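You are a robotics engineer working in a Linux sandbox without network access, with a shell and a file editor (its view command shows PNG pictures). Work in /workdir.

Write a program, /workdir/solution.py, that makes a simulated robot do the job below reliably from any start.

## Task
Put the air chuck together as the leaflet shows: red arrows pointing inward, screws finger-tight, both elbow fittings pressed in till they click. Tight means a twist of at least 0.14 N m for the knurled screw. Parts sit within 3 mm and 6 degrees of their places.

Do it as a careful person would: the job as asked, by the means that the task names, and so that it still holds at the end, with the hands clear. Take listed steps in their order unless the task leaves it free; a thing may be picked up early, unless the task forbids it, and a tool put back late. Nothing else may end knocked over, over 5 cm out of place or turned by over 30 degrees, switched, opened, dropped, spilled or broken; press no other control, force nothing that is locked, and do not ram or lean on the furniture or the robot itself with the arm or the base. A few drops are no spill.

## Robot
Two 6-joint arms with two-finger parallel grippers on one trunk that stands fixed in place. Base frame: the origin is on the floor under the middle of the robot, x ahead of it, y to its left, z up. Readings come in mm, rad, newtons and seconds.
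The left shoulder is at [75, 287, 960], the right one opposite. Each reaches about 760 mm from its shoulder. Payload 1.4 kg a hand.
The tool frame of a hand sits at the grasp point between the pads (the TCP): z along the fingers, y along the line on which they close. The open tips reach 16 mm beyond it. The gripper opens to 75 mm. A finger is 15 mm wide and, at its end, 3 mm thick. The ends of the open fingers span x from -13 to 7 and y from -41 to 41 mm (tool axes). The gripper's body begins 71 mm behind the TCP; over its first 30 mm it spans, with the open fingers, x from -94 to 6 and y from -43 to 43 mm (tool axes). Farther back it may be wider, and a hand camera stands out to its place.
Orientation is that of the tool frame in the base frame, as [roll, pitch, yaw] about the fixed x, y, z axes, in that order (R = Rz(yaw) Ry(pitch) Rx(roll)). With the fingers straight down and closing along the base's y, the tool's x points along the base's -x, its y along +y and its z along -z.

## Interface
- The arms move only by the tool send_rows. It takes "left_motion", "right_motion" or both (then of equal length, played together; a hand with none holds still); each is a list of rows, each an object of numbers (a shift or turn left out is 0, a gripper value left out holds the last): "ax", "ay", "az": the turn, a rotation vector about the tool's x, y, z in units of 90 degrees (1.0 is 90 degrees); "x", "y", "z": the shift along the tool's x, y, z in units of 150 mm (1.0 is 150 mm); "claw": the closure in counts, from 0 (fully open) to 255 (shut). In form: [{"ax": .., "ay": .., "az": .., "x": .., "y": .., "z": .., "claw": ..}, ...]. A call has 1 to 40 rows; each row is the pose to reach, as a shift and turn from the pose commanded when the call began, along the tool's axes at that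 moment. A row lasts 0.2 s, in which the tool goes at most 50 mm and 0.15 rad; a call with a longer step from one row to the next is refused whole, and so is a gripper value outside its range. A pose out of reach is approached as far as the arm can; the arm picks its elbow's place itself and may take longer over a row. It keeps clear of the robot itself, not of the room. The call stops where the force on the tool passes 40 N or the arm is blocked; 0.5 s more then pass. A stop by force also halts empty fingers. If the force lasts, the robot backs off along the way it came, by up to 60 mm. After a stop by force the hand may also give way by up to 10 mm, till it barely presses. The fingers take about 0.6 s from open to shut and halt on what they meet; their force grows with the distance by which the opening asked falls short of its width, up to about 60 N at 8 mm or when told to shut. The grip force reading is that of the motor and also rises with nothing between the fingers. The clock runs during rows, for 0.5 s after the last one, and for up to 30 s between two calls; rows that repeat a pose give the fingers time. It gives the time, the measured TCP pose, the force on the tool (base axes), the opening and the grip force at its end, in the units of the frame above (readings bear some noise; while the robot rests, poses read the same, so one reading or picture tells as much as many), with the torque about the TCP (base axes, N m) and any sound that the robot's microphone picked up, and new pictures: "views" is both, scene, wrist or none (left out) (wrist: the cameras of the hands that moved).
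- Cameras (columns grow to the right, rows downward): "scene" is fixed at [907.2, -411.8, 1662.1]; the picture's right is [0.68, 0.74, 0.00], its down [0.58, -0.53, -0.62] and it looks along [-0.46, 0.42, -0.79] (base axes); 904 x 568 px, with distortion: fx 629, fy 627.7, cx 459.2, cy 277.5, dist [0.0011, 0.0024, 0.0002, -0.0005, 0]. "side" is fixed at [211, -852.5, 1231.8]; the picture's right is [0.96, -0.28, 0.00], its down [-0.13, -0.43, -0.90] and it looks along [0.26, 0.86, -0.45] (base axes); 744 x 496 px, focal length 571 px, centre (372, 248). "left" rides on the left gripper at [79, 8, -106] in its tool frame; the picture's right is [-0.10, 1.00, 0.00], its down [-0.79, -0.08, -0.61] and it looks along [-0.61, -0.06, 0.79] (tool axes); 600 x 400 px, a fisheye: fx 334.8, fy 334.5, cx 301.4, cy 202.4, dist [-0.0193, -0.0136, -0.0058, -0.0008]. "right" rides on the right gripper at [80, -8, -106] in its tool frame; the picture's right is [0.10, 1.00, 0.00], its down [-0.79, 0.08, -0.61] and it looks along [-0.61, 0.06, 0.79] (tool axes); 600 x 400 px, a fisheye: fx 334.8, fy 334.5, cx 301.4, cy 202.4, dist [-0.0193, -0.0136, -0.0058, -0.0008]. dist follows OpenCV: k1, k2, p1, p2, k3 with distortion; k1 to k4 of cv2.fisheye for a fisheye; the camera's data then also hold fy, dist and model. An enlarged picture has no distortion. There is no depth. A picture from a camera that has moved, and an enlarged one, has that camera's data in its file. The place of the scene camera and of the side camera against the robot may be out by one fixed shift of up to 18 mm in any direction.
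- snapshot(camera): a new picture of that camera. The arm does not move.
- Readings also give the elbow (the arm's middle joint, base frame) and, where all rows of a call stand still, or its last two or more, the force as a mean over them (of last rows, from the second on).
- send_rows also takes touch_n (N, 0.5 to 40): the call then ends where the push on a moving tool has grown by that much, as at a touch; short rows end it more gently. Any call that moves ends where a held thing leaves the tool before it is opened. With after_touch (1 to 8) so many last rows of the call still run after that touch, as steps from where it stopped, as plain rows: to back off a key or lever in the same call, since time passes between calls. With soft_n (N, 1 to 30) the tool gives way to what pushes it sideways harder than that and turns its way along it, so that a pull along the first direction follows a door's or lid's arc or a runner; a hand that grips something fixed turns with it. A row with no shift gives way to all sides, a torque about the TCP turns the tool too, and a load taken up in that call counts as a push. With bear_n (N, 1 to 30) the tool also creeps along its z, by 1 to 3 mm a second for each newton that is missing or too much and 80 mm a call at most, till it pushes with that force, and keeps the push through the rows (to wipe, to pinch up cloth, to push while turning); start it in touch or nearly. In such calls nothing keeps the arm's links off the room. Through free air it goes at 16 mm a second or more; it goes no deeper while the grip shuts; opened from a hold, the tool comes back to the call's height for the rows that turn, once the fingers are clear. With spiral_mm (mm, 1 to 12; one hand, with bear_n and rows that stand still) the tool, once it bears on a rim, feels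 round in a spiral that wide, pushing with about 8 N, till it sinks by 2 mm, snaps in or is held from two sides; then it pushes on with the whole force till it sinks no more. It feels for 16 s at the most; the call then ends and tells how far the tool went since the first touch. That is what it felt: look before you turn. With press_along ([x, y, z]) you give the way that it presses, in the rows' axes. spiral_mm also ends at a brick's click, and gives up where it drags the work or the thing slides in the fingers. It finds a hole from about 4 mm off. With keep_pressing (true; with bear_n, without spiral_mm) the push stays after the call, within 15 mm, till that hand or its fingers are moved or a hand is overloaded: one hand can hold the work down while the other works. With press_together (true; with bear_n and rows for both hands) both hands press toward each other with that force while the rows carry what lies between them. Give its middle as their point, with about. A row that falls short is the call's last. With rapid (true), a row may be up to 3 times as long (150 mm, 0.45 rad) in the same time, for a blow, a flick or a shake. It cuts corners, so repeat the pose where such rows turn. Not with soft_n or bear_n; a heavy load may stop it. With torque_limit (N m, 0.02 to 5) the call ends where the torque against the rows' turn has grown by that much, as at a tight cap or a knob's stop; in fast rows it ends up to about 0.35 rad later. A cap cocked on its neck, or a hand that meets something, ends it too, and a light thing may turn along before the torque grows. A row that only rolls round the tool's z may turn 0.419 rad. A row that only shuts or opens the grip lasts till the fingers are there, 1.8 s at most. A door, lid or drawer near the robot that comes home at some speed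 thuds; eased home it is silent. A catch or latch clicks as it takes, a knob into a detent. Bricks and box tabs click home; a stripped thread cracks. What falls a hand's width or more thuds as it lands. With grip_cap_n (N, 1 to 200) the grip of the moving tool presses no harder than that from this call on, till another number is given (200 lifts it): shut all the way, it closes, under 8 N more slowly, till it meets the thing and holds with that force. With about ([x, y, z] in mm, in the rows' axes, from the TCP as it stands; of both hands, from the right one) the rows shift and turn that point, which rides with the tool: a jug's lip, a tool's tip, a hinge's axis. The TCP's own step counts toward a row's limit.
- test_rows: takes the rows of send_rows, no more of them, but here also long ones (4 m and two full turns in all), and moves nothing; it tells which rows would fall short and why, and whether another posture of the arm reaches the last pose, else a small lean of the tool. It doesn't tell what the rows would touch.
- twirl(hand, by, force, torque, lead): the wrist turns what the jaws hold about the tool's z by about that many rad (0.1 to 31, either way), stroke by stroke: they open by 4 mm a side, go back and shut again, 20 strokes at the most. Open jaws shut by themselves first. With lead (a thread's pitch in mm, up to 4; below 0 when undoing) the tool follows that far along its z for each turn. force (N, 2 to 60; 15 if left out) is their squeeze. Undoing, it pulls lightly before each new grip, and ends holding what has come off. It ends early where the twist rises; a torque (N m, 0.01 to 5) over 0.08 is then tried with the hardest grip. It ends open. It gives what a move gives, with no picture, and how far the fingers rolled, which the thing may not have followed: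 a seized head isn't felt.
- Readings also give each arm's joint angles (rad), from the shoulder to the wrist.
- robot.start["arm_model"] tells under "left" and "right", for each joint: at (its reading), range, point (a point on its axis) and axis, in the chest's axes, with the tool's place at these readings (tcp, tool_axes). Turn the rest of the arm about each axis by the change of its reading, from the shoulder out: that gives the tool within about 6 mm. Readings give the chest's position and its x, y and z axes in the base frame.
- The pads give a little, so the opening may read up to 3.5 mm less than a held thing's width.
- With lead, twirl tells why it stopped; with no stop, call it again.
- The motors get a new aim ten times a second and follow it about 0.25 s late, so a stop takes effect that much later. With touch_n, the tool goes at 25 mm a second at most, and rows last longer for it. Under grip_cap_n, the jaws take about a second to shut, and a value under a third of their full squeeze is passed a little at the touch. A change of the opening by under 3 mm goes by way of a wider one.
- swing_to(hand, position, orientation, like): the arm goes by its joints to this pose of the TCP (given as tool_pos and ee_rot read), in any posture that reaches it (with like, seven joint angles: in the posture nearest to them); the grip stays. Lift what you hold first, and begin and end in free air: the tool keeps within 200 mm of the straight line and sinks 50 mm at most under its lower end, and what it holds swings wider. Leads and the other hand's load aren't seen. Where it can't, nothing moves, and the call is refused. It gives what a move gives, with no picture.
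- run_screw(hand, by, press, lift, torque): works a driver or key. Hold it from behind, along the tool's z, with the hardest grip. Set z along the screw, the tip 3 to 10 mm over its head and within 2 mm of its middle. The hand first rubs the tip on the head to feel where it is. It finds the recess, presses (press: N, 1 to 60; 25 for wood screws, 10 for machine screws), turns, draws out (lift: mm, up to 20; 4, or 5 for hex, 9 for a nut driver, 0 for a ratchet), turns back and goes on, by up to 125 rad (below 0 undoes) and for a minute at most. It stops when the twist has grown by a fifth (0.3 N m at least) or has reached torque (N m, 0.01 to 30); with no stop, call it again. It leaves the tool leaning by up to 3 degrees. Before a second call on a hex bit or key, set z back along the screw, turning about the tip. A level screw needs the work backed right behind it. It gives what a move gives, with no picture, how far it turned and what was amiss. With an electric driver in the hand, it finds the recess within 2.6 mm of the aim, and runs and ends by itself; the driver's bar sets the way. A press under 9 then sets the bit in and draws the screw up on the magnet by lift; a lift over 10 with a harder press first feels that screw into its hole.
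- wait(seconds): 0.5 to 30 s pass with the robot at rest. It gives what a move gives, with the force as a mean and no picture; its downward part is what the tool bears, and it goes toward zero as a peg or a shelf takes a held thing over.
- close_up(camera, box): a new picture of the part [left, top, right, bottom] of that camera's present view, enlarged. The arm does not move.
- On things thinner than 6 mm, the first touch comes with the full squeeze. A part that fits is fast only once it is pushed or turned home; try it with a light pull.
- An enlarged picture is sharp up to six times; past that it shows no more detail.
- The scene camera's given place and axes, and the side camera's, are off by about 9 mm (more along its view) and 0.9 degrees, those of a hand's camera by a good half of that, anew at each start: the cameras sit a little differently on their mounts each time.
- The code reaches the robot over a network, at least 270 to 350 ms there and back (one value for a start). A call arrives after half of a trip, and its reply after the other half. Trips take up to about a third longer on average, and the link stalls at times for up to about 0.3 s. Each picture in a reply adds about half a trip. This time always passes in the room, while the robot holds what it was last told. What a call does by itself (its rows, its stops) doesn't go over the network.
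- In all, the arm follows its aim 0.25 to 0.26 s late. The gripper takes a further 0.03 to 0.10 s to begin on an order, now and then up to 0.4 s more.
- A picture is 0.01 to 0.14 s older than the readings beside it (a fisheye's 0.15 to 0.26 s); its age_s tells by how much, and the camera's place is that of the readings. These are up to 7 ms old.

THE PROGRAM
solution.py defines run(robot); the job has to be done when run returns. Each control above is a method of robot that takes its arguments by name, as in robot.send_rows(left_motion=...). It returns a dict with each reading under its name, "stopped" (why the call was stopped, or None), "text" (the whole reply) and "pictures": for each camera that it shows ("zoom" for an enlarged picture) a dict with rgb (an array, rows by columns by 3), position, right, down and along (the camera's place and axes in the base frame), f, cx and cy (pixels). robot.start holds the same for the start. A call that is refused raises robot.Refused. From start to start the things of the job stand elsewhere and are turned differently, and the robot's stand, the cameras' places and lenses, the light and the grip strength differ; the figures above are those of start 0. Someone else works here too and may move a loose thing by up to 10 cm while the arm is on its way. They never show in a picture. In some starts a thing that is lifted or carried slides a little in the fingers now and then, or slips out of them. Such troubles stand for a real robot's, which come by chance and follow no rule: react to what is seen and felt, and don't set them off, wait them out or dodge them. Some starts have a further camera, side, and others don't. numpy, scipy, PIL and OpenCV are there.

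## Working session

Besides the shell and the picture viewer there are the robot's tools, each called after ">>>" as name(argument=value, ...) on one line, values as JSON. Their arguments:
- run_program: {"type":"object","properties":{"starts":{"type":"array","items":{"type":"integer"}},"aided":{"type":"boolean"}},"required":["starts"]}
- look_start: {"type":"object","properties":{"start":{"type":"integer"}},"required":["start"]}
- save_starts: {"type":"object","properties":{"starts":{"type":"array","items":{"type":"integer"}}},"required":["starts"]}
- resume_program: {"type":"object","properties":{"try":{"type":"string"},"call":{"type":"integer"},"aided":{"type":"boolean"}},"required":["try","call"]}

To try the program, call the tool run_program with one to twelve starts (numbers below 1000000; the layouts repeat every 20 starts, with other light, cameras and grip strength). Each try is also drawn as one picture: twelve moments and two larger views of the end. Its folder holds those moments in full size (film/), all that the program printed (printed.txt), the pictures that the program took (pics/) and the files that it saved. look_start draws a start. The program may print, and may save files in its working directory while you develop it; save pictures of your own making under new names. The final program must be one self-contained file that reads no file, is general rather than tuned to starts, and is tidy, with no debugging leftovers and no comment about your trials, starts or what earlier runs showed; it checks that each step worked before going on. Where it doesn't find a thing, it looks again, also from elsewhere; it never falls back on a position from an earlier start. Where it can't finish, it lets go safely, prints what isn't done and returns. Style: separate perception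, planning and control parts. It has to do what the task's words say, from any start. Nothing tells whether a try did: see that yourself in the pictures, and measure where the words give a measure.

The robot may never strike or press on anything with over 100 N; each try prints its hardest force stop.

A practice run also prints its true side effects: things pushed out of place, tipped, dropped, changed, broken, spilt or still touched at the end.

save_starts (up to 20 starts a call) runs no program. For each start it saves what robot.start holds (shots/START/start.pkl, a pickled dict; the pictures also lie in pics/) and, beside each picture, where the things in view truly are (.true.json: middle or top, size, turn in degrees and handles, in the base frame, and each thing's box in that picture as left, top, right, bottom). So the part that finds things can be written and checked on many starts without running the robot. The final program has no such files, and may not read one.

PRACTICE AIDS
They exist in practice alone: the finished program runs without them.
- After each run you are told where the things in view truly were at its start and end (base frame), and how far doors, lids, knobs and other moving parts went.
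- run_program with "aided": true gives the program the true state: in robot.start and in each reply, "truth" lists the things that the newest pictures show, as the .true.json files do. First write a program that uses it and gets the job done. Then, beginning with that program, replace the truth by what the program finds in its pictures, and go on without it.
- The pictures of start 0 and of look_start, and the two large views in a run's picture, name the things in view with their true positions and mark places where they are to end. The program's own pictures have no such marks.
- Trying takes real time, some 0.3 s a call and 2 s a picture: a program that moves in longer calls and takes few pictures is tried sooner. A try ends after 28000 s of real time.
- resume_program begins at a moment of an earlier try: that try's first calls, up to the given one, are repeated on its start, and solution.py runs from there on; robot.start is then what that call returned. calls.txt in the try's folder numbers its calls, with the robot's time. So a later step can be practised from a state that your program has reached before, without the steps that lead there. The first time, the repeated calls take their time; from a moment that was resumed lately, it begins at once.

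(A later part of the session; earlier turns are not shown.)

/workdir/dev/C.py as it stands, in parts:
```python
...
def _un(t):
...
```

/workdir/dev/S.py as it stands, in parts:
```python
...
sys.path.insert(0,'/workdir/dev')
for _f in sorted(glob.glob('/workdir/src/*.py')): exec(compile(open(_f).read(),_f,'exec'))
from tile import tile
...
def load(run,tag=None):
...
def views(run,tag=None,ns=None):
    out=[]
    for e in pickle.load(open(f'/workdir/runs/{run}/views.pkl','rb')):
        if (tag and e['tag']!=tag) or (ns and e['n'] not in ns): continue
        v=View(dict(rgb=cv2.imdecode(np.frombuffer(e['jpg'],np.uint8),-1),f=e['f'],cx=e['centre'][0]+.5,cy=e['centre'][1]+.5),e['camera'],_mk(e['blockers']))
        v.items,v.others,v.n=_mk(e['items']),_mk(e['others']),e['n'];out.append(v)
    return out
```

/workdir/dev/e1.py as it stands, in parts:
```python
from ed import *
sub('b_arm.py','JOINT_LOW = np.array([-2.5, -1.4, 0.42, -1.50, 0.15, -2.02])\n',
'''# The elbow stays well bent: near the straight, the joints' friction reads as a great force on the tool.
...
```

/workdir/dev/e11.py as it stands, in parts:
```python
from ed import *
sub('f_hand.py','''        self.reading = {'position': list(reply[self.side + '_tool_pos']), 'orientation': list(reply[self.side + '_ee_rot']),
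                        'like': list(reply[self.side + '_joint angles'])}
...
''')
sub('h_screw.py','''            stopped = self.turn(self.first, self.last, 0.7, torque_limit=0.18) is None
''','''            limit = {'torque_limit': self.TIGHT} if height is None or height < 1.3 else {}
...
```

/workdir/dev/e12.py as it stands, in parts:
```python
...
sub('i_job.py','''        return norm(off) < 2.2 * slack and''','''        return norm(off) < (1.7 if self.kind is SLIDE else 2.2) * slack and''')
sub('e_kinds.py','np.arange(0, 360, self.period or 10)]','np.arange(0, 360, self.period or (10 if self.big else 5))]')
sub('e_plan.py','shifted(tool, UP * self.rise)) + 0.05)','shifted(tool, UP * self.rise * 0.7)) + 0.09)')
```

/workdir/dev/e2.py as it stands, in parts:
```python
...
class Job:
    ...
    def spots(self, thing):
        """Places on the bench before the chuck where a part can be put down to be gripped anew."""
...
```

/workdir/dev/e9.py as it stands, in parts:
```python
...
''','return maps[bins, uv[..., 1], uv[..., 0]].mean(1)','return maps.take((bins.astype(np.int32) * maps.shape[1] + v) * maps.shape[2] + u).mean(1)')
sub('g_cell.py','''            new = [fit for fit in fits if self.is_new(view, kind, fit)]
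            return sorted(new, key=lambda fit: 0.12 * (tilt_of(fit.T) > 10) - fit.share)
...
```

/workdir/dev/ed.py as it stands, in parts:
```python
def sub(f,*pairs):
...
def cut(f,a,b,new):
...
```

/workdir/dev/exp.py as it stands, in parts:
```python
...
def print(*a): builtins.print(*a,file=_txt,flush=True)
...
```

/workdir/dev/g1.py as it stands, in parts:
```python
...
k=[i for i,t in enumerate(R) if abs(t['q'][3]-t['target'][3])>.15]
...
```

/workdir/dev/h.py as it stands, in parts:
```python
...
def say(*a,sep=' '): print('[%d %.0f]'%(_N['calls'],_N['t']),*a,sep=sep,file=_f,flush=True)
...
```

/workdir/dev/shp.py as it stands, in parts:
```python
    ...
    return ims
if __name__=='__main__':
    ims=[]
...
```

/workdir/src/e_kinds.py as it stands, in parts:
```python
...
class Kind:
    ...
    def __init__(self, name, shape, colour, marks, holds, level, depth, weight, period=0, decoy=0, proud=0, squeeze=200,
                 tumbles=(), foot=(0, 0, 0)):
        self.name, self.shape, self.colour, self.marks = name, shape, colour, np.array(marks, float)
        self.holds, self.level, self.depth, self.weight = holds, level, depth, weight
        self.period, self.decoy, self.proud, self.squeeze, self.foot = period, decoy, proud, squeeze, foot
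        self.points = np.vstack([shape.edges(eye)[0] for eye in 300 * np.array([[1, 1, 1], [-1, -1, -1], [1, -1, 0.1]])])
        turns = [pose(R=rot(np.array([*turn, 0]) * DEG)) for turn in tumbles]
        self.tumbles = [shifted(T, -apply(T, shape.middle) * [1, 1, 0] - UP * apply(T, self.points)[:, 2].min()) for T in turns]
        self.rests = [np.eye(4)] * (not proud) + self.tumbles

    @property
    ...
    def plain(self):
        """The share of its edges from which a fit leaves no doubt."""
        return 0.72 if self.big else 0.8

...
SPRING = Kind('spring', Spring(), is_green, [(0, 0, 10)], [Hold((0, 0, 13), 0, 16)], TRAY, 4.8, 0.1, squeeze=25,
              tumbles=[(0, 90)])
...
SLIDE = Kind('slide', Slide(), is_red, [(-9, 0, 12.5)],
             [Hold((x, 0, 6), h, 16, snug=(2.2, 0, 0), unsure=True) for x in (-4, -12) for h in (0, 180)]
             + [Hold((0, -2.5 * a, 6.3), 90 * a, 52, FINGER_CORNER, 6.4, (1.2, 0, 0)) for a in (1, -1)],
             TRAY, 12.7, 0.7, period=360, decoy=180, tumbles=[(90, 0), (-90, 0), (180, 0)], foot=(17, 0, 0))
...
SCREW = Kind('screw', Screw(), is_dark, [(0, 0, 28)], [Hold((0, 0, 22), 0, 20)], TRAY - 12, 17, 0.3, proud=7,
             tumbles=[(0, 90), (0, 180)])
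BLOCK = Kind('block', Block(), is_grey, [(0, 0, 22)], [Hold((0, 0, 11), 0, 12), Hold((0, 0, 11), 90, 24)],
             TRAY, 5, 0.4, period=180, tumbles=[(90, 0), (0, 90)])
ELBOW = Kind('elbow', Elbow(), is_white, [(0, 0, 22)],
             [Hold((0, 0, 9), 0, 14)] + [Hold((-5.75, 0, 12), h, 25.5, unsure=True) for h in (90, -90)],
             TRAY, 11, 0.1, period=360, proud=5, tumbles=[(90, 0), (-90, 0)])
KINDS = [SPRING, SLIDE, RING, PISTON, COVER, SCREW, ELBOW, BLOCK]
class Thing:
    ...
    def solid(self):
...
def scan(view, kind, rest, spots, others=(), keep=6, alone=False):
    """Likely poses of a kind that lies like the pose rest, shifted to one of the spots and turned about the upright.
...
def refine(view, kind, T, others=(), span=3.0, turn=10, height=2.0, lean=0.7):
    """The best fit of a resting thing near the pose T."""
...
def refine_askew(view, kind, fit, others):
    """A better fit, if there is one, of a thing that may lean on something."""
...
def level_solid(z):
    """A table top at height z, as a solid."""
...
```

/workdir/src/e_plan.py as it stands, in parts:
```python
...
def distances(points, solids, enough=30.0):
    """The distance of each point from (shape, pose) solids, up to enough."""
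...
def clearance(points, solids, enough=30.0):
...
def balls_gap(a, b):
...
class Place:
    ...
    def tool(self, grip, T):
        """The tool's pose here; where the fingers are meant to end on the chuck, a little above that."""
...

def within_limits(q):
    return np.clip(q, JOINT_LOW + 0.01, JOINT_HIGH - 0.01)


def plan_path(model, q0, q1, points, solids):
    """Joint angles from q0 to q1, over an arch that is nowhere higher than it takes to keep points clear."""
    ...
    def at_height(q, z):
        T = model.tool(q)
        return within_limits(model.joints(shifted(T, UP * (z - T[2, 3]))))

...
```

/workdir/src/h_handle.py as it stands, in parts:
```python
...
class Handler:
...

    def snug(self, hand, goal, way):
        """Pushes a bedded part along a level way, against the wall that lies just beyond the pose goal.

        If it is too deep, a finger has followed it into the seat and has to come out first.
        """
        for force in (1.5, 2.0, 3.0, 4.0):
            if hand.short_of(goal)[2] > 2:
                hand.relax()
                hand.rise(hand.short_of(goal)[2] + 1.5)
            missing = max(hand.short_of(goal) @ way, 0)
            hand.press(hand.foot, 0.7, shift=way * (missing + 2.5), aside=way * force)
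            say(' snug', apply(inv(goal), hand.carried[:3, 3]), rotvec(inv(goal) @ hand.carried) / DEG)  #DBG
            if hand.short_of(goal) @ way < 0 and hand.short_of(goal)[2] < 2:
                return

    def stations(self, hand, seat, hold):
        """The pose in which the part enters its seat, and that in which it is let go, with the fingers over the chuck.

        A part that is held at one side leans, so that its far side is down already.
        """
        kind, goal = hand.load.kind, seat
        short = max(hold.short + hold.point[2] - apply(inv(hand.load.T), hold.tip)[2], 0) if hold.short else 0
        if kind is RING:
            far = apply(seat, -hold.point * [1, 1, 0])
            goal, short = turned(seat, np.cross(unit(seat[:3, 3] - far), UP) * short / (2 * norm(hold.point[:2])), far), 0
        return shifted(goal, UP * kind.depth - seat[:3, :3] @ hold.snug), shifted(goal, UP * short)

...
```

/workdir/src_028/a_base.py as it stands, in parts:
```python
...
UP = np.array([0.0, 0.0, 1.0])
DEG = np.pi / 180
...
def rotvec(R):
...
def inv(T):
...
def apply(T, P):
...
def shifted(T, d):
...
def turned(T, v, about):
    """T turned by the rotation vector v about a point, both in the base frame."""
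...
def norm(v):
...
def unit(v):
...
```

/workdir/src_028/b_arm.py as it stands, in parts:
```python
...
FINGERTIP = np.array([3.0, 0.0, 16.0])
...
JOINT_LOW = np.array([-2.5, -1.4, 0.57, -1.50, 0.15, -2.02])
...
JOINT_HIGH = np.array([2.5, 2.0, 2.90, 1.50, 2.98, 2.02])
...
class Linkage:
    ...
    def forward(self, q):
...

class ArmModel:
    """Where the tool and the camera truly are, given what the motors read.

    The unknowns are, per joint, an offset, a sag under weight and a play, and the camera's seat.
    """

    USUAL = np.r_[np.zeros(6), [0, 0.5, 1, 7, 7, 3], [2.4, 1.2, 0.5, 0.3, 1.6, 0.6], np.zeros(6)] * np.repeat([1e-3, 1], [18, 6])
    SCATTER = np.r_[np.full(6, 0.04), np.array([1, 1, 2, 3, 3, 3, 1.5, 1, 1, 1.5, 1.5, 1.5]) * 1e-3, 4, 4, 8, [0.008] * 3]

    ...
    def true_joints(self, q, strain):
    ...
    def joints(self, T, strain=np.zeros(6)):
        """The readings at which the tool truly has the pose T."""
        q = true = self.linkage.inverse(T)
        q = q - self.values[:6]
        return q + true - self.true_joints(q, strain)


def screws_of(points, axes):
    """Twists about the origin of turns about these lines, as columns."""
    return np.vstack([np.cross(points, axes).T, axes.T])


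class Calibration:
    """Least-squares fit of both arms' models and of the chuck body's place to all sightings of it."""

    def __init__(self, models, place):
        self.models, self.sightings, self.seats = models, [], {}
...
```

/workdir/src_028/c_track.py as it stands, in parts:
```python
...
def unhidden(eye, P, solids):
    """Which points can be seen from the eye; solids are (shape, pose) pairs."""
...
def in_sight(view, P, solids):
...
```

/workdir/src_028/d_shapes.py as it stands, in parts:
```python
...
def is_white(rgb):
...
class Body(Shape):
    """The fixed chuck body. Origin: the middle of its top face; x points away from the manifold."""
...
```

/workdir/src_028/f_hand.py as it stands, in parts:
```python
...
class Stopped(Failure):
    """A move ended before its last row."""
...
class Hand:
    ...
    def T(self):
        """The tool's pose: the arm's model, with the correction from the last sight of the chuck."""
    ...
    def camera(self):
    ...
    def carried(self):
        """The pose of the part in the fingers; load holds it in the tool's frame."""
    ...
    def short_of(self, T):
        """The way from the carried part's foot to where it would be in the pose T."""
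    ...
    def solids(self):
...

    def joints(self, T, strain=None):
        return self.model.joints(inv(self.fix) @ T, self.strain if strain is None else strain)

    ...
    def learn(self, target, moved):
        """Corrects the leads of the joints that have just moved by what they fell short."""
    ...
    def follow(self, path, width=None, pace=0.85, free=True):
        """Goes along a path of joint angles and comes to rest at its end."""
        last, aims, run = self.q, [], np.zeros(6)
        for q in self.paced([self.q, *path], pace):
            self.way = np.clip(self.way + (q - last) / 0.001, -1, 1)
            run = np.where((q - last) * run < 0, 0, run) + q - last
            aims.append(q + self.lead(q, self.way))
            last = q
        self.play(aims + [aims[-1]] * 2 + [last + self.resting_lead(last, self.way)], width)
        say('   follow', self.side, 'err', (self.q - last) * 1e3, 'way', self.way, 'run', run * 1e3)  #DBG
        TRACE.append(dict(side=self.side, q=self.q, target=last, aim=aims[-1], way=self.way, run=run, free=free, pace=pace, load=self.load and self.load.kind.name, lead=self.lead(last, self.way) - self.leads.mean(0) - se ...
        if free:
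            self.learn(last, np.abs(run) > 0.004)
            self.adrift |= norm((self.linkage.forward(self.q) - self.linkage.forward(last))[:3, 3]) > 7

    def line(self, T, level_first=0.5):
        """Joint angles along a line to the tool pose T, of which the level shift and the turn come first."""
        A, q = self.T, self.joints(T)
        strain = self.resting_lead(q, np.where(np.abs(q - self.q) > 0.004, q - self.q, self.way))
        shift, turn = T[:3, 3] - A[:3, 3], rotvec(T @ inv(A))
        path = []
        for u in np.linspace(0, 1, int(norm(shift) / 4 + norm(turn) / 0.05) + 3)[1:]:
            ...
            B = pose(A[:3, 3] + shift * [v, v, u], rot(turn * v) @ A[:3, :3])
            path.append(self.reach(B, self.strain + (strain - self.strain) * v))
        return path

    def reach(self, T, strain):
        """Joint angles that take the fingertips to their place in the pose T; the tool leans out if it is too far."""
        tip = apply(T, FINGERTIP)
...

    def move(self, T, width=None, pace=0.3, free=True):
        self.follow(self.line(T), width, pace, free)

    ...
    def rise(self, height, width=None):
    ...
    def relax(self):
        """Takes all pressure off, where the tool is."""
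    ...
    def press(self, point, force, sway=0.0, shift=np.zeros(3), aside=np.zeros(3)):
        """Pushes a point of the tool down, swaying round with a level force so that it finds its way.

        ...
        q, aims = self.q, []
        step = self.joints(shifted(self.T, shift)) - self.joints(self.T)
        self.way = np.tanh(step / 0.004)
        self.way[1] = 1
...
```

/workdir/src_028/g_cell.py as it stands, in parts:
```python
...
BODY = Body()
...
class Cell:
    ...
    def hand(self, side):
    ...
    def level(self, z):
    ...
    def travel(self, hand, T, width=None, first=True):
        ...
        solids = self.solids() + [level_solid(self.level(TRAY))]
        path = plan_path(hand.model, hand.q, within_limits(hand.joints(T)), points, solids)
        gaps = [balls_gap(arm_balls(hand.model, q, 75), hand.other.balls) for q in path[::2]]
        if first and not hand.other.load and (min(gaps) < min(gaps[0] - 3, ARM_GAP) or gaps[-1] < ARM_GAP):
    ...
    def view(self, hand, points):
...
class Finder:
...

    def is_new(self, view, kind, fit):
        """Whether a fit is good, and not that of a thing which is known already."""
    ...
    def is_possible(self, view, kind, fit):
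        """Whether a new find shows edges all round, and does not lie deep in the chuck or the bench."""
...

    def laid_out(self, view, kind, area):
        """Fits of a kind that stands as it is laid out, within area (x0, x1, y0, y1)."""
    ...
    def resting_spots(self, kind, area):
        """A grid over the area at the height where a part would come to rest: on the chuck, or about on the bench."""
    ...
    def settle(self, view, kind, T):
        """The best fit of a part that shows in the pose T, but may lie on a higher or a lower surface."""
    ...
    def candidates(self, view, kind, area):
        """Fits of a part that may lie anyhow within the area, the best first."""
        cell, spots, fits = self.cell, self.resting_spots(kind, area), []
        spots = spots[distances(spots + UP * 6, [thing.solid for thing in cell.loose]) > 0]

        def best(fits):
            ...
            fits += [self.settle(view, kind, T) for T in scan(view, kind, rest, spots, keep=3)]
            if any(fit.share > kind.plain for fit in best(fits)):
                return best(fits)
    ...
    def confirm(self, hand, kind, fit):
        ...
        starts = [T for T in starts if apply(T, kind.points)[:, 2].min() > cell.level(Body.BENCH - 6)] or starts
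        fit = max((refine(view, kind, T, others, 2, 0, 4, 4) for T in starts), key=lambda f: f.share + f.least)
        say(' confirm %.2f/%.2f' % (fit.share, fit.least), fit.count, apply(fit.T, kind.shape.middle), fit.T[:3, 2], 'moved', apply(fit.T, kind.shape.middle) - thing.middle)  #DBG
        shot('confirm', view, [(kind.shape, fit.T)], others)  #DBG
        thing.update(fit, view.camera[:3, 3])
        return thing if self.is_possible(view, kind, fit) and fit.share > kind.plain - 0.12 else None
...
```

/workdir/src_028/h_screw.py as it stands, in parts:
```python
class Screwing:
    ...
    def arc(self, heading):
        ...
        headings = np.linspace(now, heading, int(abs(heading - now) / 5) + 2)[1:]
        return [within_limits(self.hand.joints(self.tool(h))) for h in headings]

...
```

```bash
cd /workdir && cat dev/k1.py dev/ed.py; grep -n "class Elbow" -A32 src/d_shapes.py; grep -n "^def is_" -A5 src/d_shapes.py | grep -v '^--' | grep -v '^[0-9]*-$'
```

```text
from S import *
import re
def _un(t):
    o=Thing([k for k in KINDS if k.name==t[0]][0],None);vars(o).update(t[1]);return o
ims=[]
for st in sys.argv[1:]:
    run='023_start'+st;log=open(f'../runs/{run}/log.txt').read().splitlines()
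    for i,l in enumerate(log):
        if 'LOST' in l:
            kind=[k for k in KINDS if k.name==l.split()[3]][0];at=np.array(re.findall(r'-?\d+\.?\d*',l.split('[')[2])[:3],float)
            cp=next(m.split()[3] for m in log[i:] if 'CHECKPOINT lost' in m);s=pickle.load(open(f'../runs/{run}/cp_{cp}.pkl','rb'))
            cell=Cell.__new__(Cell);cell.body=s['cell']['body'];cell.loose=[_un(t) for t in s['loose']];cell.fitted=[_un(t) for t in s['fitted']]
            ns=[int(m.split()[3]) for m in log[i:i+70] if 'shot' in m and 'lost' in m]
            for v in views(run,None,ns) if ns else []:
                t=time.time();fits=Finder(cell).candidates(v,kind,np.repeat(at[:2],2)+[-70,70,-70,70])
                print(st,v.n,kind.name,at,'%.1fs'%(time.time()-t),*['| %.2f %s %s'%(f.share,apply(f.T,kind.shape.middle).round(),f.T[:3,2]) for f in fits[:3]])
                ims.append(draw(v,[(kind.shape,f.T) for f in fits[:2]],1,cell.solids(),14))
F=[]
for k,im in enumerate(ims): cv2.imwrite('/tmp/k%d.png'%k,im[...,::-1]);F.append('/tmp/k%d.png'%k)
tile(F,'t.png',4,420)
def sub(f,*pairs):
    s=open('/workdir/src/'+f).read()
    for a,b in zip(pairs[::2],pairs[1::2]):
        assert s.count(a)==1,(f,a,s.count(a))
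        s=s.replace(a,b)
    open('/workdir/src/'+f,'w').write(s)
def cut(f,a,b,new):
    s=open('/workdir/src/'+f).read();i=s.index(a);j=s.index(b,i+1) if b else len(s);open('/workdir/src/'+f,'w').write(s[:i]+new+s[j:])
316:class Elbow(Shape):
317-    """Origin: the middle of the shoulder over its stem; the blue collar points along -x."""
318-
319-    STEM = 11.0
320-
321-    def __init__(self):
322-        super().__init__((-3, 0, 10), 23)
323-        for r, z in ((7, 0.3), (7, 22), (5, 24)):
324-            self.circle(r, z, n=24)
325-        self.column(7, 1, 22, n=14)
326-        self.column(4, 1 - self.STEM, 0, n=8)
327-        self.line((-7, 0, 16), (-16, 0, 16), 7, thick=6)
328-        for r, out in ((5.9, 15.7), (5.2, 16.2), (5.1, 18.5), (3.3, 18.5)):
329-            self.circle(r, out, n=18, T=pose((0, 0, 16), rot([0, -np.pi / 2, 0])))
330-
331-    def distance(self, x, y, z):
332-        r, around = np.hypot(x, y), np.hypot(y, z - 16)
333-        return np.minimum.reduce([brick(r - 7, z - 24, -40, 0, 2).clip(0.3 - z), brick(r - 4, z, -self.STEM, 5),
334-                                  brick(around - 6, -x, 0, 15.9), brick(around - 5.1, -x, 0, 18.5)])
335-
336-
337-class Group(Shape):
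338-    """Several shapes, each with its pose, as one."""
339-
340-    def __init__(self, members):
341-        super().__init__(members[0][0].middle, members[0][0].radius)
342-        self.members = members
343-
344-    def edges(self, eye):
345-        parts = [(T, *shape.edges(apply(inv(T), eye))) for shape, T in self.members]
346-        return [np.concatenate(e) for e in zip(*[(apply(T, P), D @ T[:3, :3].T, W) for T, P, D, W in parts])]
347-
348-    def distance(self, x, y, z):
27:def is_green(rgb):
28-    return greenness(rgb)[..., 0] > 30
31:def is_red(rgb):
32-    return redness(rgb)[..., 0] > 20
35:def is_yellow(rgb):
36-    return (rgb[..., 1] > 1.35 * rgb[..., 2] + 4) & (rgb[..., 0] > 0.9 * rgb[..., 1])
39:def is_dark(rgb):
40-    return rgb.max(-1) < 0.75 * np.median(rgb.max(-1))
43:def is_grey(rgb):
44-    return rgb.min(-1) > 0.75 * rgb.max(-1) - 3
47:def is_white(rgb):
48-    return is_grey(rgb) & (rgb.min(-1) > 0.95 * np.median(rgb.max(-1)))
51-class Shape:
52-    """Edges that show in a picture, true to within rough mm, and the solid that hides what lies behind it."""
```

```bash
cd /workdir && cp -r src src_029 && cat > dev/e13.py <<'EOF'
from ed import *
sub('b_arm.py','''        return q + true - self.true_joints(q, strain)
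''','''        return q + true - self.true_joints(q, strain)

    def reach(self, T, strain=np.zeros(6)):
        """The readings that take the fingertips to their place in the pose T; the tool leans out if that is too far."""
        tip = apply(T, FINGERTIP)
        axis = unit(np.cross(tip - self.linkage.points[0], UP))
        for lean in np.r_[0:10:0.25, 10:35]:
            q = self.joints(turned(T, axis * lean * DEG, tip), strain)
            if q[2] > JOINT_LOW[2] + 0.01:
                break
        return within_limits(q)
''','''class ArmModel:''','''def within_limits(q):
    return np.clip(q, JOINT_LOW + 0.01, JOINT_HIGH - 0.01)


class ArmModel:''')
sub('e_plan.py','''def within_limits(q):
    return np.clip(q, JOINT_LOW + 0.01, JOINT_HIGH - 0.01)


''','','''within_limits(model.joints(shifted(T, UP * (z - T[2, 3]))))''','''model.reach(shifted(T, UP * (z - T[2, 3])))''')
cut('f_hand.py','''    def reach(self, T, strain):''','''    def move(self''','')
sub('f_hand.py','''path.append(self.reach(B, self.strain + (strain - self.strain) * v))''','''path.append(self.joints(B, self.strain + (strain - self.strain) * v))''',
'''        return self.model.joints(inv(self.fix) @ T, self.strain if strain is None else strain)''',
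'''        return self.model.reach(inv(self.fix) @ T, self.strain if strain is None else strain)''',
'''        if free:
            self.learn(last, np.abs(run) > 0.004)
            self.adrift |= norm((self.linkage.forward(self.q) - self.linkage.forward(last))[:3, 3]) > 7
''','''        short = norm((self.linkage.forward(self.q) - self.linkage.forward(last))[:3, 3])
        if short > 25:
            self.relax()
            raise Stopped(f'the {self.side} hand is held up')
        if free:
            self.learn(last, np.abs(run) > 0.004)
            self.adrift |= short > 7
''',
'''        step = self.joints(shifted(self.T, shift)) - self.joints(self.T)
''','''        step = self.joints(shifted(self.T, shift)) - self.joints(self.T)
''')
sub('g_cell.py','within_limits(hand.joints(T)), points, solids)','hand.joints(T), points, solids)',
'''        gaps = [balls_gap(''','''        say(' path gap', *['%.0f' % clearance(apply(hand.model.tool(q), points), solids) for q in (path[0], path[-1])], '%.0f' % min(clearance(apply(hand.model.tool(q), points), solids) for q in path))  #DBG
        gaps = [balls_gap(''')
sub('h_screw.py','within_limits(self.hand.joints(self.tool(h)))','self.hand.joints(self.tool(h))')
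EOF
grep -n "\.joints(" src/*.py | grep -v "model.joints\|def joints" | cut -c1-190
```

```text
src/f_hand.py:218:        A, q = self.T, self.joints(T)
src/f_hand.py:233:            q = self.joints(turned(T, axis * lean * DEG, tip), strain)
src/f_hand.py:273:        step = self.joints(shifted(self.T, shift)) - self.joints(self.T)
src/g_cell.py:54:        path = plan_path(hand.model, hand.q, within_limits(hand.joints(T)), points, solids)
src/g_cell.py:167:            hand.follow([hand.joints(self.lookout(hand, 380, 300, 0))], 75)
src/h_handle.py:127:            J = hand.linkage.jacobian(hand.joints(mouth @ inv(hand.load.T)), mouth[:3, 3])[:3, 1]
src/h_screw.py:25:        return [within_limits(self.hand.joints(self.tool(h))) for h in headings]
```

```bash
cd /workdir && cat > dev/e13.py <<'EOF'
from ed import *
sub('b_arm.py','''        return q + true - self.true_joints(q, strain)
''','''        return q + true - self.true_joints(q, strain)

    def reach(self, T, strain=np.zeros(6)):
        """The readings that take the fingertips to their place in the pose T; the tool leans out if that is too far."""
        tip = apply(T, FINGERTIP)
        axis = unit(np.cross(tip - self.linkage.points[0], UP))
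        for lean in np.r_[0:10:0.25, 10:35]:
            q = self.joints(turned(T, axis * lean * DEG, tip), strain)
            if q[2] > JOINT_LOW[2] + 0.01:
                break
        return within_limits(q)
''','''class ArmModel:''','''def within_limits(q):
    return np.clip(q, JOINT_LOW + 0.01, JOINT_HIGH - 0.01)


class ArmModel:''')
sub('e_plan.py','''def within_limits(q):
    return np.clip(q, JOINT_LOW + 0.01, JOINT_HIGH - 0.01)


''','','''within_limits(model.joints(shifted(T, UP * (z - T[2, 3]))))''','''model.reach(shifted(T, UP * (z - T[2, 3])))''')
cut('f_hand.py','''    def reach(self, T, strain):''','''    def move(self''','')
sub('f_hand.py','''path.append(self.reach(B, self.strain + (strain - self.strain) * v))''','''path.append(self.model.reach(inv(self.fix) @ B, self.strain + (strain - self.strain) * v))''',
'''    def joints(self, T, strain=None):
        return self.model.joints(inv(self.fix) @ T, self.strain if strain is None else strain)''',
'''    def joints(self, T):
        return self.model.joints(inv(self.fix) @ T, self.strain)''',
'''        if free:
            self.learn(last, np.abs(run) > 0.004)
            self.adrift |= norm((self.linkage.forward(self.q) - self.linkage.forward(last))[:3, 3]) > 7
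''','''        short = norm((self.linkage.forward(self.q) - self.linkage.forward(last))[:3, 3])
        if short > 25:
            self.relax()
            raise Stopped(f'the {self.side} hand is held up')
        if free:
            self.learn(last, np.abs(run) > 0.004)
            self.adrift |= short > 7
''')
sub('g_cell.py','within_limits(hand.joints(T)), points, solids)','hand.model.reach(T, hand.strain), points, solids)',
'''        gaps = [balls_gap(''','''        say(' path gap', *['%.0f' % clearance(apply(hand.model.tool(q), points), solids) for q in (path[0], path[-1])], '%.0f' % min(clearance(apply(hand.model.tool(q), points), solids) for q in path))  #DBG
        gaps = [balls_gap(''')
cut('h_handle.py','    def snug(self','    def stations(','''    def unwedge(self, hand, goal, way):
        """Lifts a slide that a finger has followed into its notch, and moves it on to where the finger cannot."""
        hand.relax()
        for _ in range(3):
            if hand.short_of(goal)[2] > -0.7:
                hand.rise(hand.short_of(goal)[2] + 2.5)
        hand.move(shifted(hand.T, way * (max(hand.short_of(goal) @ way, 0) + 2)), pace=0.15, free=False)
        say(' unwedged', apply(inv(goal), hand.carried[:3, 3]))  #DBG

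    def snug(self, hand, goal, way):
        """Pushes a bedded part along a level way, against the wall that lies just beyond the pose goal."""
        def wedged():
            return hand.load.kind is SLIDE and hand.short_of(goal)[2] > 2

        for force in (1.5, 2.0, 3.0, 4.0):
            if wedged():
                self.unwedge(hand, goal, way)
            missing = max(hand.short_of(goal) @ way, 0)
            hand.press(hand.foot, 0.7, shift=way * (missing + 2.5), aside=way * force)
            say(' snug', apply(inv(goal), hand.carried[:3, 3]), rotvec(inv(goal) @ hand.carried) / DEG)  #DBG
            if hand.short_of(goal) @ way < 0 and not wedged():
                return

''')
EOF
cd dev && python e13.py && timeout 300 python g1.py | tail -22 && cat > k4.py <<'EOF'
from S import *
import S
from C import _un
def seeks(run,ns=None):
    E={e['n']:e for e in pickle.load(open(f'/workdir/runs/{run}/views.pkl','rb')) if e['tag']=='seek' and (not ns or e['n'] in ns)}
    for v in views(run,'seek',list(E)):
        e=E[v.n];s=e['state'];cell=Cell.__new__(Cell);cell.body=s['body'];cell.loose=[_un(t) for t in s['loose']];cell.fitted=[_un(t) for t in s['fitted']]
        yield v,cell,[k for k in KINDS if k.name==e['kind']][0],np.repeat(e['at'][:2],2)+np.array([-1,1,-1,1])*e['span']
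if __name__=='__main__':
  for a in sys.argv[1:]:
    run,ns=a.split(':')
    for v,cell,kind,area in seeks(run,[int(n) for n in ns.split(',') if n]):
        t=time.time();fits=Finder(cell).candidates(v,kind,area)
        print(run[-3:],v.n,kind.name,'%.0fs'%(time.time()-t),*['| %.2f/%.2f %s %s'%(f.share,f.least,apply(f.T,kind.shape.middle).round(),f.T[:3,2]) for f in fits[:2]])
EOF
cat > k5.py <<'EOF'
from k4 import *
for v,cell,kind,area in seeks('029_start171',[17,18]):
    F=Finder(cell);spots=F.resting_spots(kind,area);print('gate',is_white(v.rgb.astype('f4')).mean(),np.median(v.rgb.max(-1)))
    for rest in kind.rests:
        for T in scan(v,kind,rest,spots,keep=3):
            f=F.settle(v,kind,T);g=refine_askew(v,kind,f,cell.solids());print(' %.2f/%.2f'%(f.share,f.least),f.count,apply(f.T,kind.shape.middle).round(),f.T[:3,0],'askew %.2f/%.2f'%(g.share,g.least),g.T[:3,0],F.is_new(v,kind,g),F.is_possible(v,kind,g))
    print([(t.kind.name,t.T[:3,3].round()) for t in cell.loose if t.kind in(BLOCK,ELBOW)])
EOF
timeout 500 python k5.py
```

```text
[0.95 0.58 1.92 0.08 2.04 0.74] [-187.   32.  -19.] 15.2
[0.95 0.57 1.92 0.09 2.04 0.74] [-187.   32.  -17.] 17.2
[0.92 0.6  1.84 0.15 1.98 0.64] [-178.   36.  -15.] 18.4
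[0.89 0.64 1.76 0.21 1.92 0.54] [-168.   40.  -13.] 19.8
[0.87 0.66 1.67 0.29 1.87 0.45] [-159.   42.   -5.] 25.7
[0.84 0.68 1.58 0.37 1.81 0.35] [-149.   44.    4.] 25.0
[0.81 0.72 1.5  0.42 1.75 0.25] [-139.   45.    4.] 20.5
[0.79 0.76 1.42 0.47 1.69 0.15] [-129.   46.    4.] 20.3
[0.76 0.8  1.34 0.52 1.63 0.06] [-118.   46.    4.] 20.1
[ 0.74  0.84  1.26  0.57  1.58 -0.04] [-108.   45.    5.] 20.9
[ 0.71  0.88  1.17  0.64  1.52 -0.14] [-98.  44.  11.] 24.9
[ 0.68  0.91  1.07  0.72  1.46 -0.24] [-88.  42.  23.] 22.8
[ 0.66  0.94  0.97  0.8   1.4  -0.33] [-77.  40.  32.] 22.4
[ 0.63  0.98  0.88  0.86  1.35 -0.43] [-68.  37.  34.] 20.0
[ 0.6   1.03  0.79  0.91  1.29 -0.53] [-58.  35.  34.] 20.1
[ 0.58  1.07  0.71  0.96  1.23 -0.63] [-49.  32.  34.] 20.4
[ 0.55  1.12  0.63  1.    1.17 -0.72] [-40.  28.  33.] 19.6
[ 0.52  1.14  0.6   1.02  1.11 -0.82] [-32.  24.  33.] 20.0
[ 0.5   1.15  0.58  1.03  1.05 -0.92] [-24.  21.  33.] 23.7
[ 0.5   1.15  0.6   1.01  1.05 -0.92] [-24.  21.  30.] 21.6
[ 0.5   1.17  0.59  1.01  1.06 -0.92] [-24.  21.  22.] 15.9
[ 0.5   1.19  0.58  1.01  1.06 -0.92] [-24.  21.  14.] 11.6
gate 0.024516666666666666 185.0
 0.35/0.12 123 [ 398. -309.  767.] [ 0.03 -1.    0.02] askew 0.52/0.38 [ 0.11 -0.99  0.12] False False
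 0.37/0.35 65 [ 384. -293.  746.] [ 0.99 -0.15  0.  ] askew 0.46/0.40 [ 0.99 -0.15  0.04] False False
 0.19/0.14 116 [ 412. -326.  765.] [-1.    0.06  0.  ] askew 0.19/0.14 [-1.    0.06  0.  ] False False
 0.41/0.33 118 [ 395. -307.  762.] [-0.99  0.11 -0.  ] askew 0.41/0.33 [-0.99  0.11 -0.  ] False False
 0.21/0.11 110 [ 365. -317.  744.] [ 1.   -0.03 -0.  ] askew 0.21/0.11 [ 1.   -0.03 -0.  ] False False
 0.50/0.31 99 [ 378. -293.  745.] [-0.99  0.15 -0.01] askew 0.62/0.60 [-0.99  0.14 -0.01] False False
[('block', array([ 388., -207.,  756.])), ('block', array([ 379., -294.,  757.])), ('block', array([ 383., -251.,  757.]))]
gate 0.11320833333333333 165.0
 0.47/0.28 132 [ 395. -317.  764.] [-0.98  0.21 -0.  ] askew 0.47/0.28 [-0.98  0.21 -0.  ] False False
 0.52/0.40 96 [ 384. -286.  755.] [ 0.98 -0.18  0.04] askew 0.52/0.40 [ 0.98 -0.18  0.04] False False
 0.54/0.47 109 [ 391. -233.  746.] [ 0.96 -0.29  0.03] askew 0.54/0.47 [ 0.96 -0.29  0.03] False False
 0.47/0.34 117 [ 403. -308.  740.] [-0.98  0.18 -0.  ] askew 0.47/0.34 [-0.98  0.18 -0.  ] False False
 0.43/0.38 73 [ 387. -260.  762.] [ 0.99 -0.14  0.01] askew 0.49/0.42 [ 0.96 -0.14  0.23] False False
 0.41/0.35 75 [ 385. -231.  743.] [-1.   -0.08 -0.  ] askew 0.49/0.29 [-1.   -0.02  0.03] False False
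[('block', array([ 388., -207.,  756.])), ('block', array([ 379., -294.,  757.])), ('block', array([ 383., -251.,  757.]))]
```

```bash
cd /workdir && cat > dev/e14.py <<'EOF'
from ed import *
sub('e_kinds.py','''return 0.72 if self.big else 0.8''','''return 0.72 if self.big or self is SCREW else 0.8''')
cut('g_cell.py','    def is_new(self','    def laid_out(','''    def rivals(self, kind):
        """The solids of the known things that could be taken for a part of this kind; only springs are green."""
        return [t.solid for t in self.cell.fitted + self.cell.loose if kind is not SPRING or t.kind is SPRING]

    def is_new(self, view, kind, fit):
        """Whether a fit is good, and not that of a thing which is known already."""
        if kind.big:
            return fit.share > 0.45 and fit.count > 40
        known, middle = self.rivals(kind), apply(fit.T, [kind.shape.middle])
        return fit.share > 0.6 and fit.count > 40 and clearance(middle, known) > 1 and in_sight(view, middle, known)[0]

    def is_possible(self, view, kind, fit):
        """Whether a new find shows edges all round, and does not lie deep in the chuck or the bench."""
        solids = self.rivals(kind) + [(BODY, self.cell.body), level_solid(self.cell.level(Body.BENCH - 8))]
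        sunk = distances(apply(fit.T, kind.points), solids) < -4
        return self.is_new(view, kind, fit) and fit.least > 0.65 * kind.plain - 0.05 and sunk.mean() < 0.15

''')
sub('g_cell.py','''        spots = spots[distances(spots + UP * 6, [thing.solid for thing in cell.loose]) > 0]
''','''        spots = spots[distances(spots + UP * 6, self.rivals(kind)) > 0]
''','''            if any(fit.share > kind.plain for fit in best(fits)):''','''            if any(fit.share > kind.plain and fit.least > kind.plain - 0.15 for fit in best(fits)):''',
'''        fit = max((refine(view, kind, T, others, 2, 0, 4, 4) for T in starts), key=lambda f: f.share + f.least)
''','''        fit = max((refine(view, kind, T, others, 2, 0, 4, 4) for T in starts), key=lambda f: f.share + f.least)
        if fit.share < kind.plain:
            fit = refine_askew(view, kind, fit, others)
''')
EOF
cd dev && python e14.py && grep -n "def refine_askew" -A12 ../src/e_kinds.py >/dev/null; timeout 550 python k4.py 029_start164:86,88,89,91 029_start167:17,18,19 029_start170:19,21 029_start163:20,37 029_start169:
```

```text
164 86 slide 16s | 0.88/0.66 [481. 142. 741.] [-0.38 -0.25 -0.89] | 0.82/0.51 [484. 146. 752.] [0.02 0.02 1.  ]
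164 88 slide 3s | 0.88/0.82 [541.  41. 809.] [ 0.03 -0.02  1.  ]
164 89 slide 25s | 1.02/0.93 [482. 149. 750.] [ 0.44 -0.06  0.89] | 0.83/0.59 [486. 148. 747.] [0.03 0.06 1.  ]
164 91 slide 32s | 0.78/0.76 [613. 276. 750.] [ 0.78 -0.62  0.06] | 0.70/0.68 [614. 278. 752.] [ 0.78 -0.62  0.01]
167 17 spring 2s | 0.89/0.86 [429. 191. 772.] [0.   1.   0.07]
167 18 spring 2s
167 19 spring 1s
170 19 spring 1s | 0.91/0.73 [444. 204. 759.] [-0.29  0.96  0.02] | 0.90/0.73 [444. 204. 759.] [ 0.29 -0.96 -0.02]
170 21 spring 2s | 0.98/0.97 [439. 204. 768.] [-0.11  0.86 -0.49] | 0.98/0.97 [439. 204. 768.] [ 0.11 -0.86  0.49]
163 20 screw 2s | 0.72/0.64 [ 458. -201.  765.] [ 0.9   0.44 -0.  ]
163 37 screw 2s | 0.73/0.68 [ 494. -300.  749.] [-0.98  0.2   0.05]
169 5 cover 6s | 0.86/0.77 [ 647. -233.  758.] [0.   0.01 1.  ]
169 18 screw 6s | 0.94/0.90 [ 450. -167.  765.] [-0.  0.  1.] | 0.77/0.70 [ 450. -168.  769.] [-0.05 -0.32 -0.95]
169 30 screw 5s | 0.68/0.61 [ 507. -197.  765.] [ 0.01 -0.02 -1.  ] | 0.68/0.61 [ 507. -197.  765.] [ 0.01 -0.02 -1.  ]
169 32 screw 6s | 0.73/0.67 [ 508. -196.  759.] [ 0.01 -0.   -1.  ] | 0.60/0.58 [ 599. -261.  759.] [ 0.05 -1.   -0.03]
169 34 screw 9s | 0.91/0.80 [ 507. -196.  761.] [ 0. -0.  1.] | 0.76/0.61 [ 510. -201.  758.] [-0.4   0.72  0.57]
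169 48 elbow 10s | 0.80/0.72 [ 410. -340.  766.] [0.01 0.01 1.  ]
169 62 elbow 7s | 0.77/0.72 [ 416. -391.  766.] [0.01 0.01 1.  ]
169 77 block 9s
169 80 block 2s | 0.81/0.77 [ 441. -170.  773.] [-0.02  0.08  1.  ]
```

```bash
cd /workdir && cat > dev/e15.py <<'EOF'
from ed import *
sub('e_kinds.py','''        self.rests = [np.eye(4)] * (not proud) + self.tumbles
''','')
sub('g_cell.py','for rest in kind.rests:','for rest in [np.eye(4), *kind.tumbles]:',
'''        known, middle = self.rivals(kind), apply(fit.T, [kind.shape.middle])
        return fit.share > 0.6 and fit.count > 40 and clearance(middle, known) > 1 and in_sight(view, middle, known)[0]
''','''        known, eye, middle = self.rivals(kind), view.camera[:3, 3], apply(fit.T, [kind.shape.middle])
        twins = [solid for solid in known if solid[0] is kind.shape]
        apart = clearance(middle, known) > 1 and unhidden(eye, middle + 40 * unit(middle - eye), twins)[0]
        return fit.share > 0.6 and fit.count > 40 and apart and in_sight(view, middle, known)[0]
''')
EOF
cd dev && python e15.py && sed -i "s#glob.glob('/workdir/src/\*.py')#glob.glob('/workdir/%s/*.py'%os.environ.get('SRC','src'))#" S.py && (SRC=src_029 timeout 200 python k4.py 029_start169:77 &  timeout 400 python k4.py 029_start164:88 029_start169:30,32,48,77 029_start171:101,103; wait); grep -E "shot [0-9]+ seek" ../runs/029_start171/log.txt | tail -2; grep -A1 "seek block" ../runs/029_start169/log.txt | cut -c1-200; grep -n "LOST block" ../runs/029_start169/log.txt
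```

```text
169 77 block 11s
164 88 slide 23s
169 30 screw 1s | 0.97/0.94 [ 507. -197.  759.] [0.   0.02 1.  ]
169 32 screw 1s | 1.00/0.96 [ 508. -197.  755.] [ 0. -0.  1.]
169 48 elbow 2s | 0.80/0.76 [ 410. -342.  763.] [0.01 0.02 1.  ]
169 77 block 8s
171 101 screw 1s | 0.91/0.86 [ 448. -180.  763.] [0.01 0.02 1.  ]
171 103 screw 1s | 0.97/0.94 [ 448. -179.  759.] [ 0.01 -0.    1.  ]
[371 1275]    shot 101 seek
[375 1301]    shot 103 seek
[540 1600] seek block [ 410.69 -146.23  805.74] 70 0.86/0.76 [ 409. -148.  768.] [-0.    0.06  1.  ]
[540 1600]    shot 77 seek
--
[547 1631] seek block [ 409.62 -146.9   768.67] 70 0.82/0.80 [ 441. -170.  772.] [-0.02  0.08  1.  ]
[547 1631]    shot 80 seek
714:[535 1584] LOST block [ 410.67 -146.12  794.24] 0.0 snap
```

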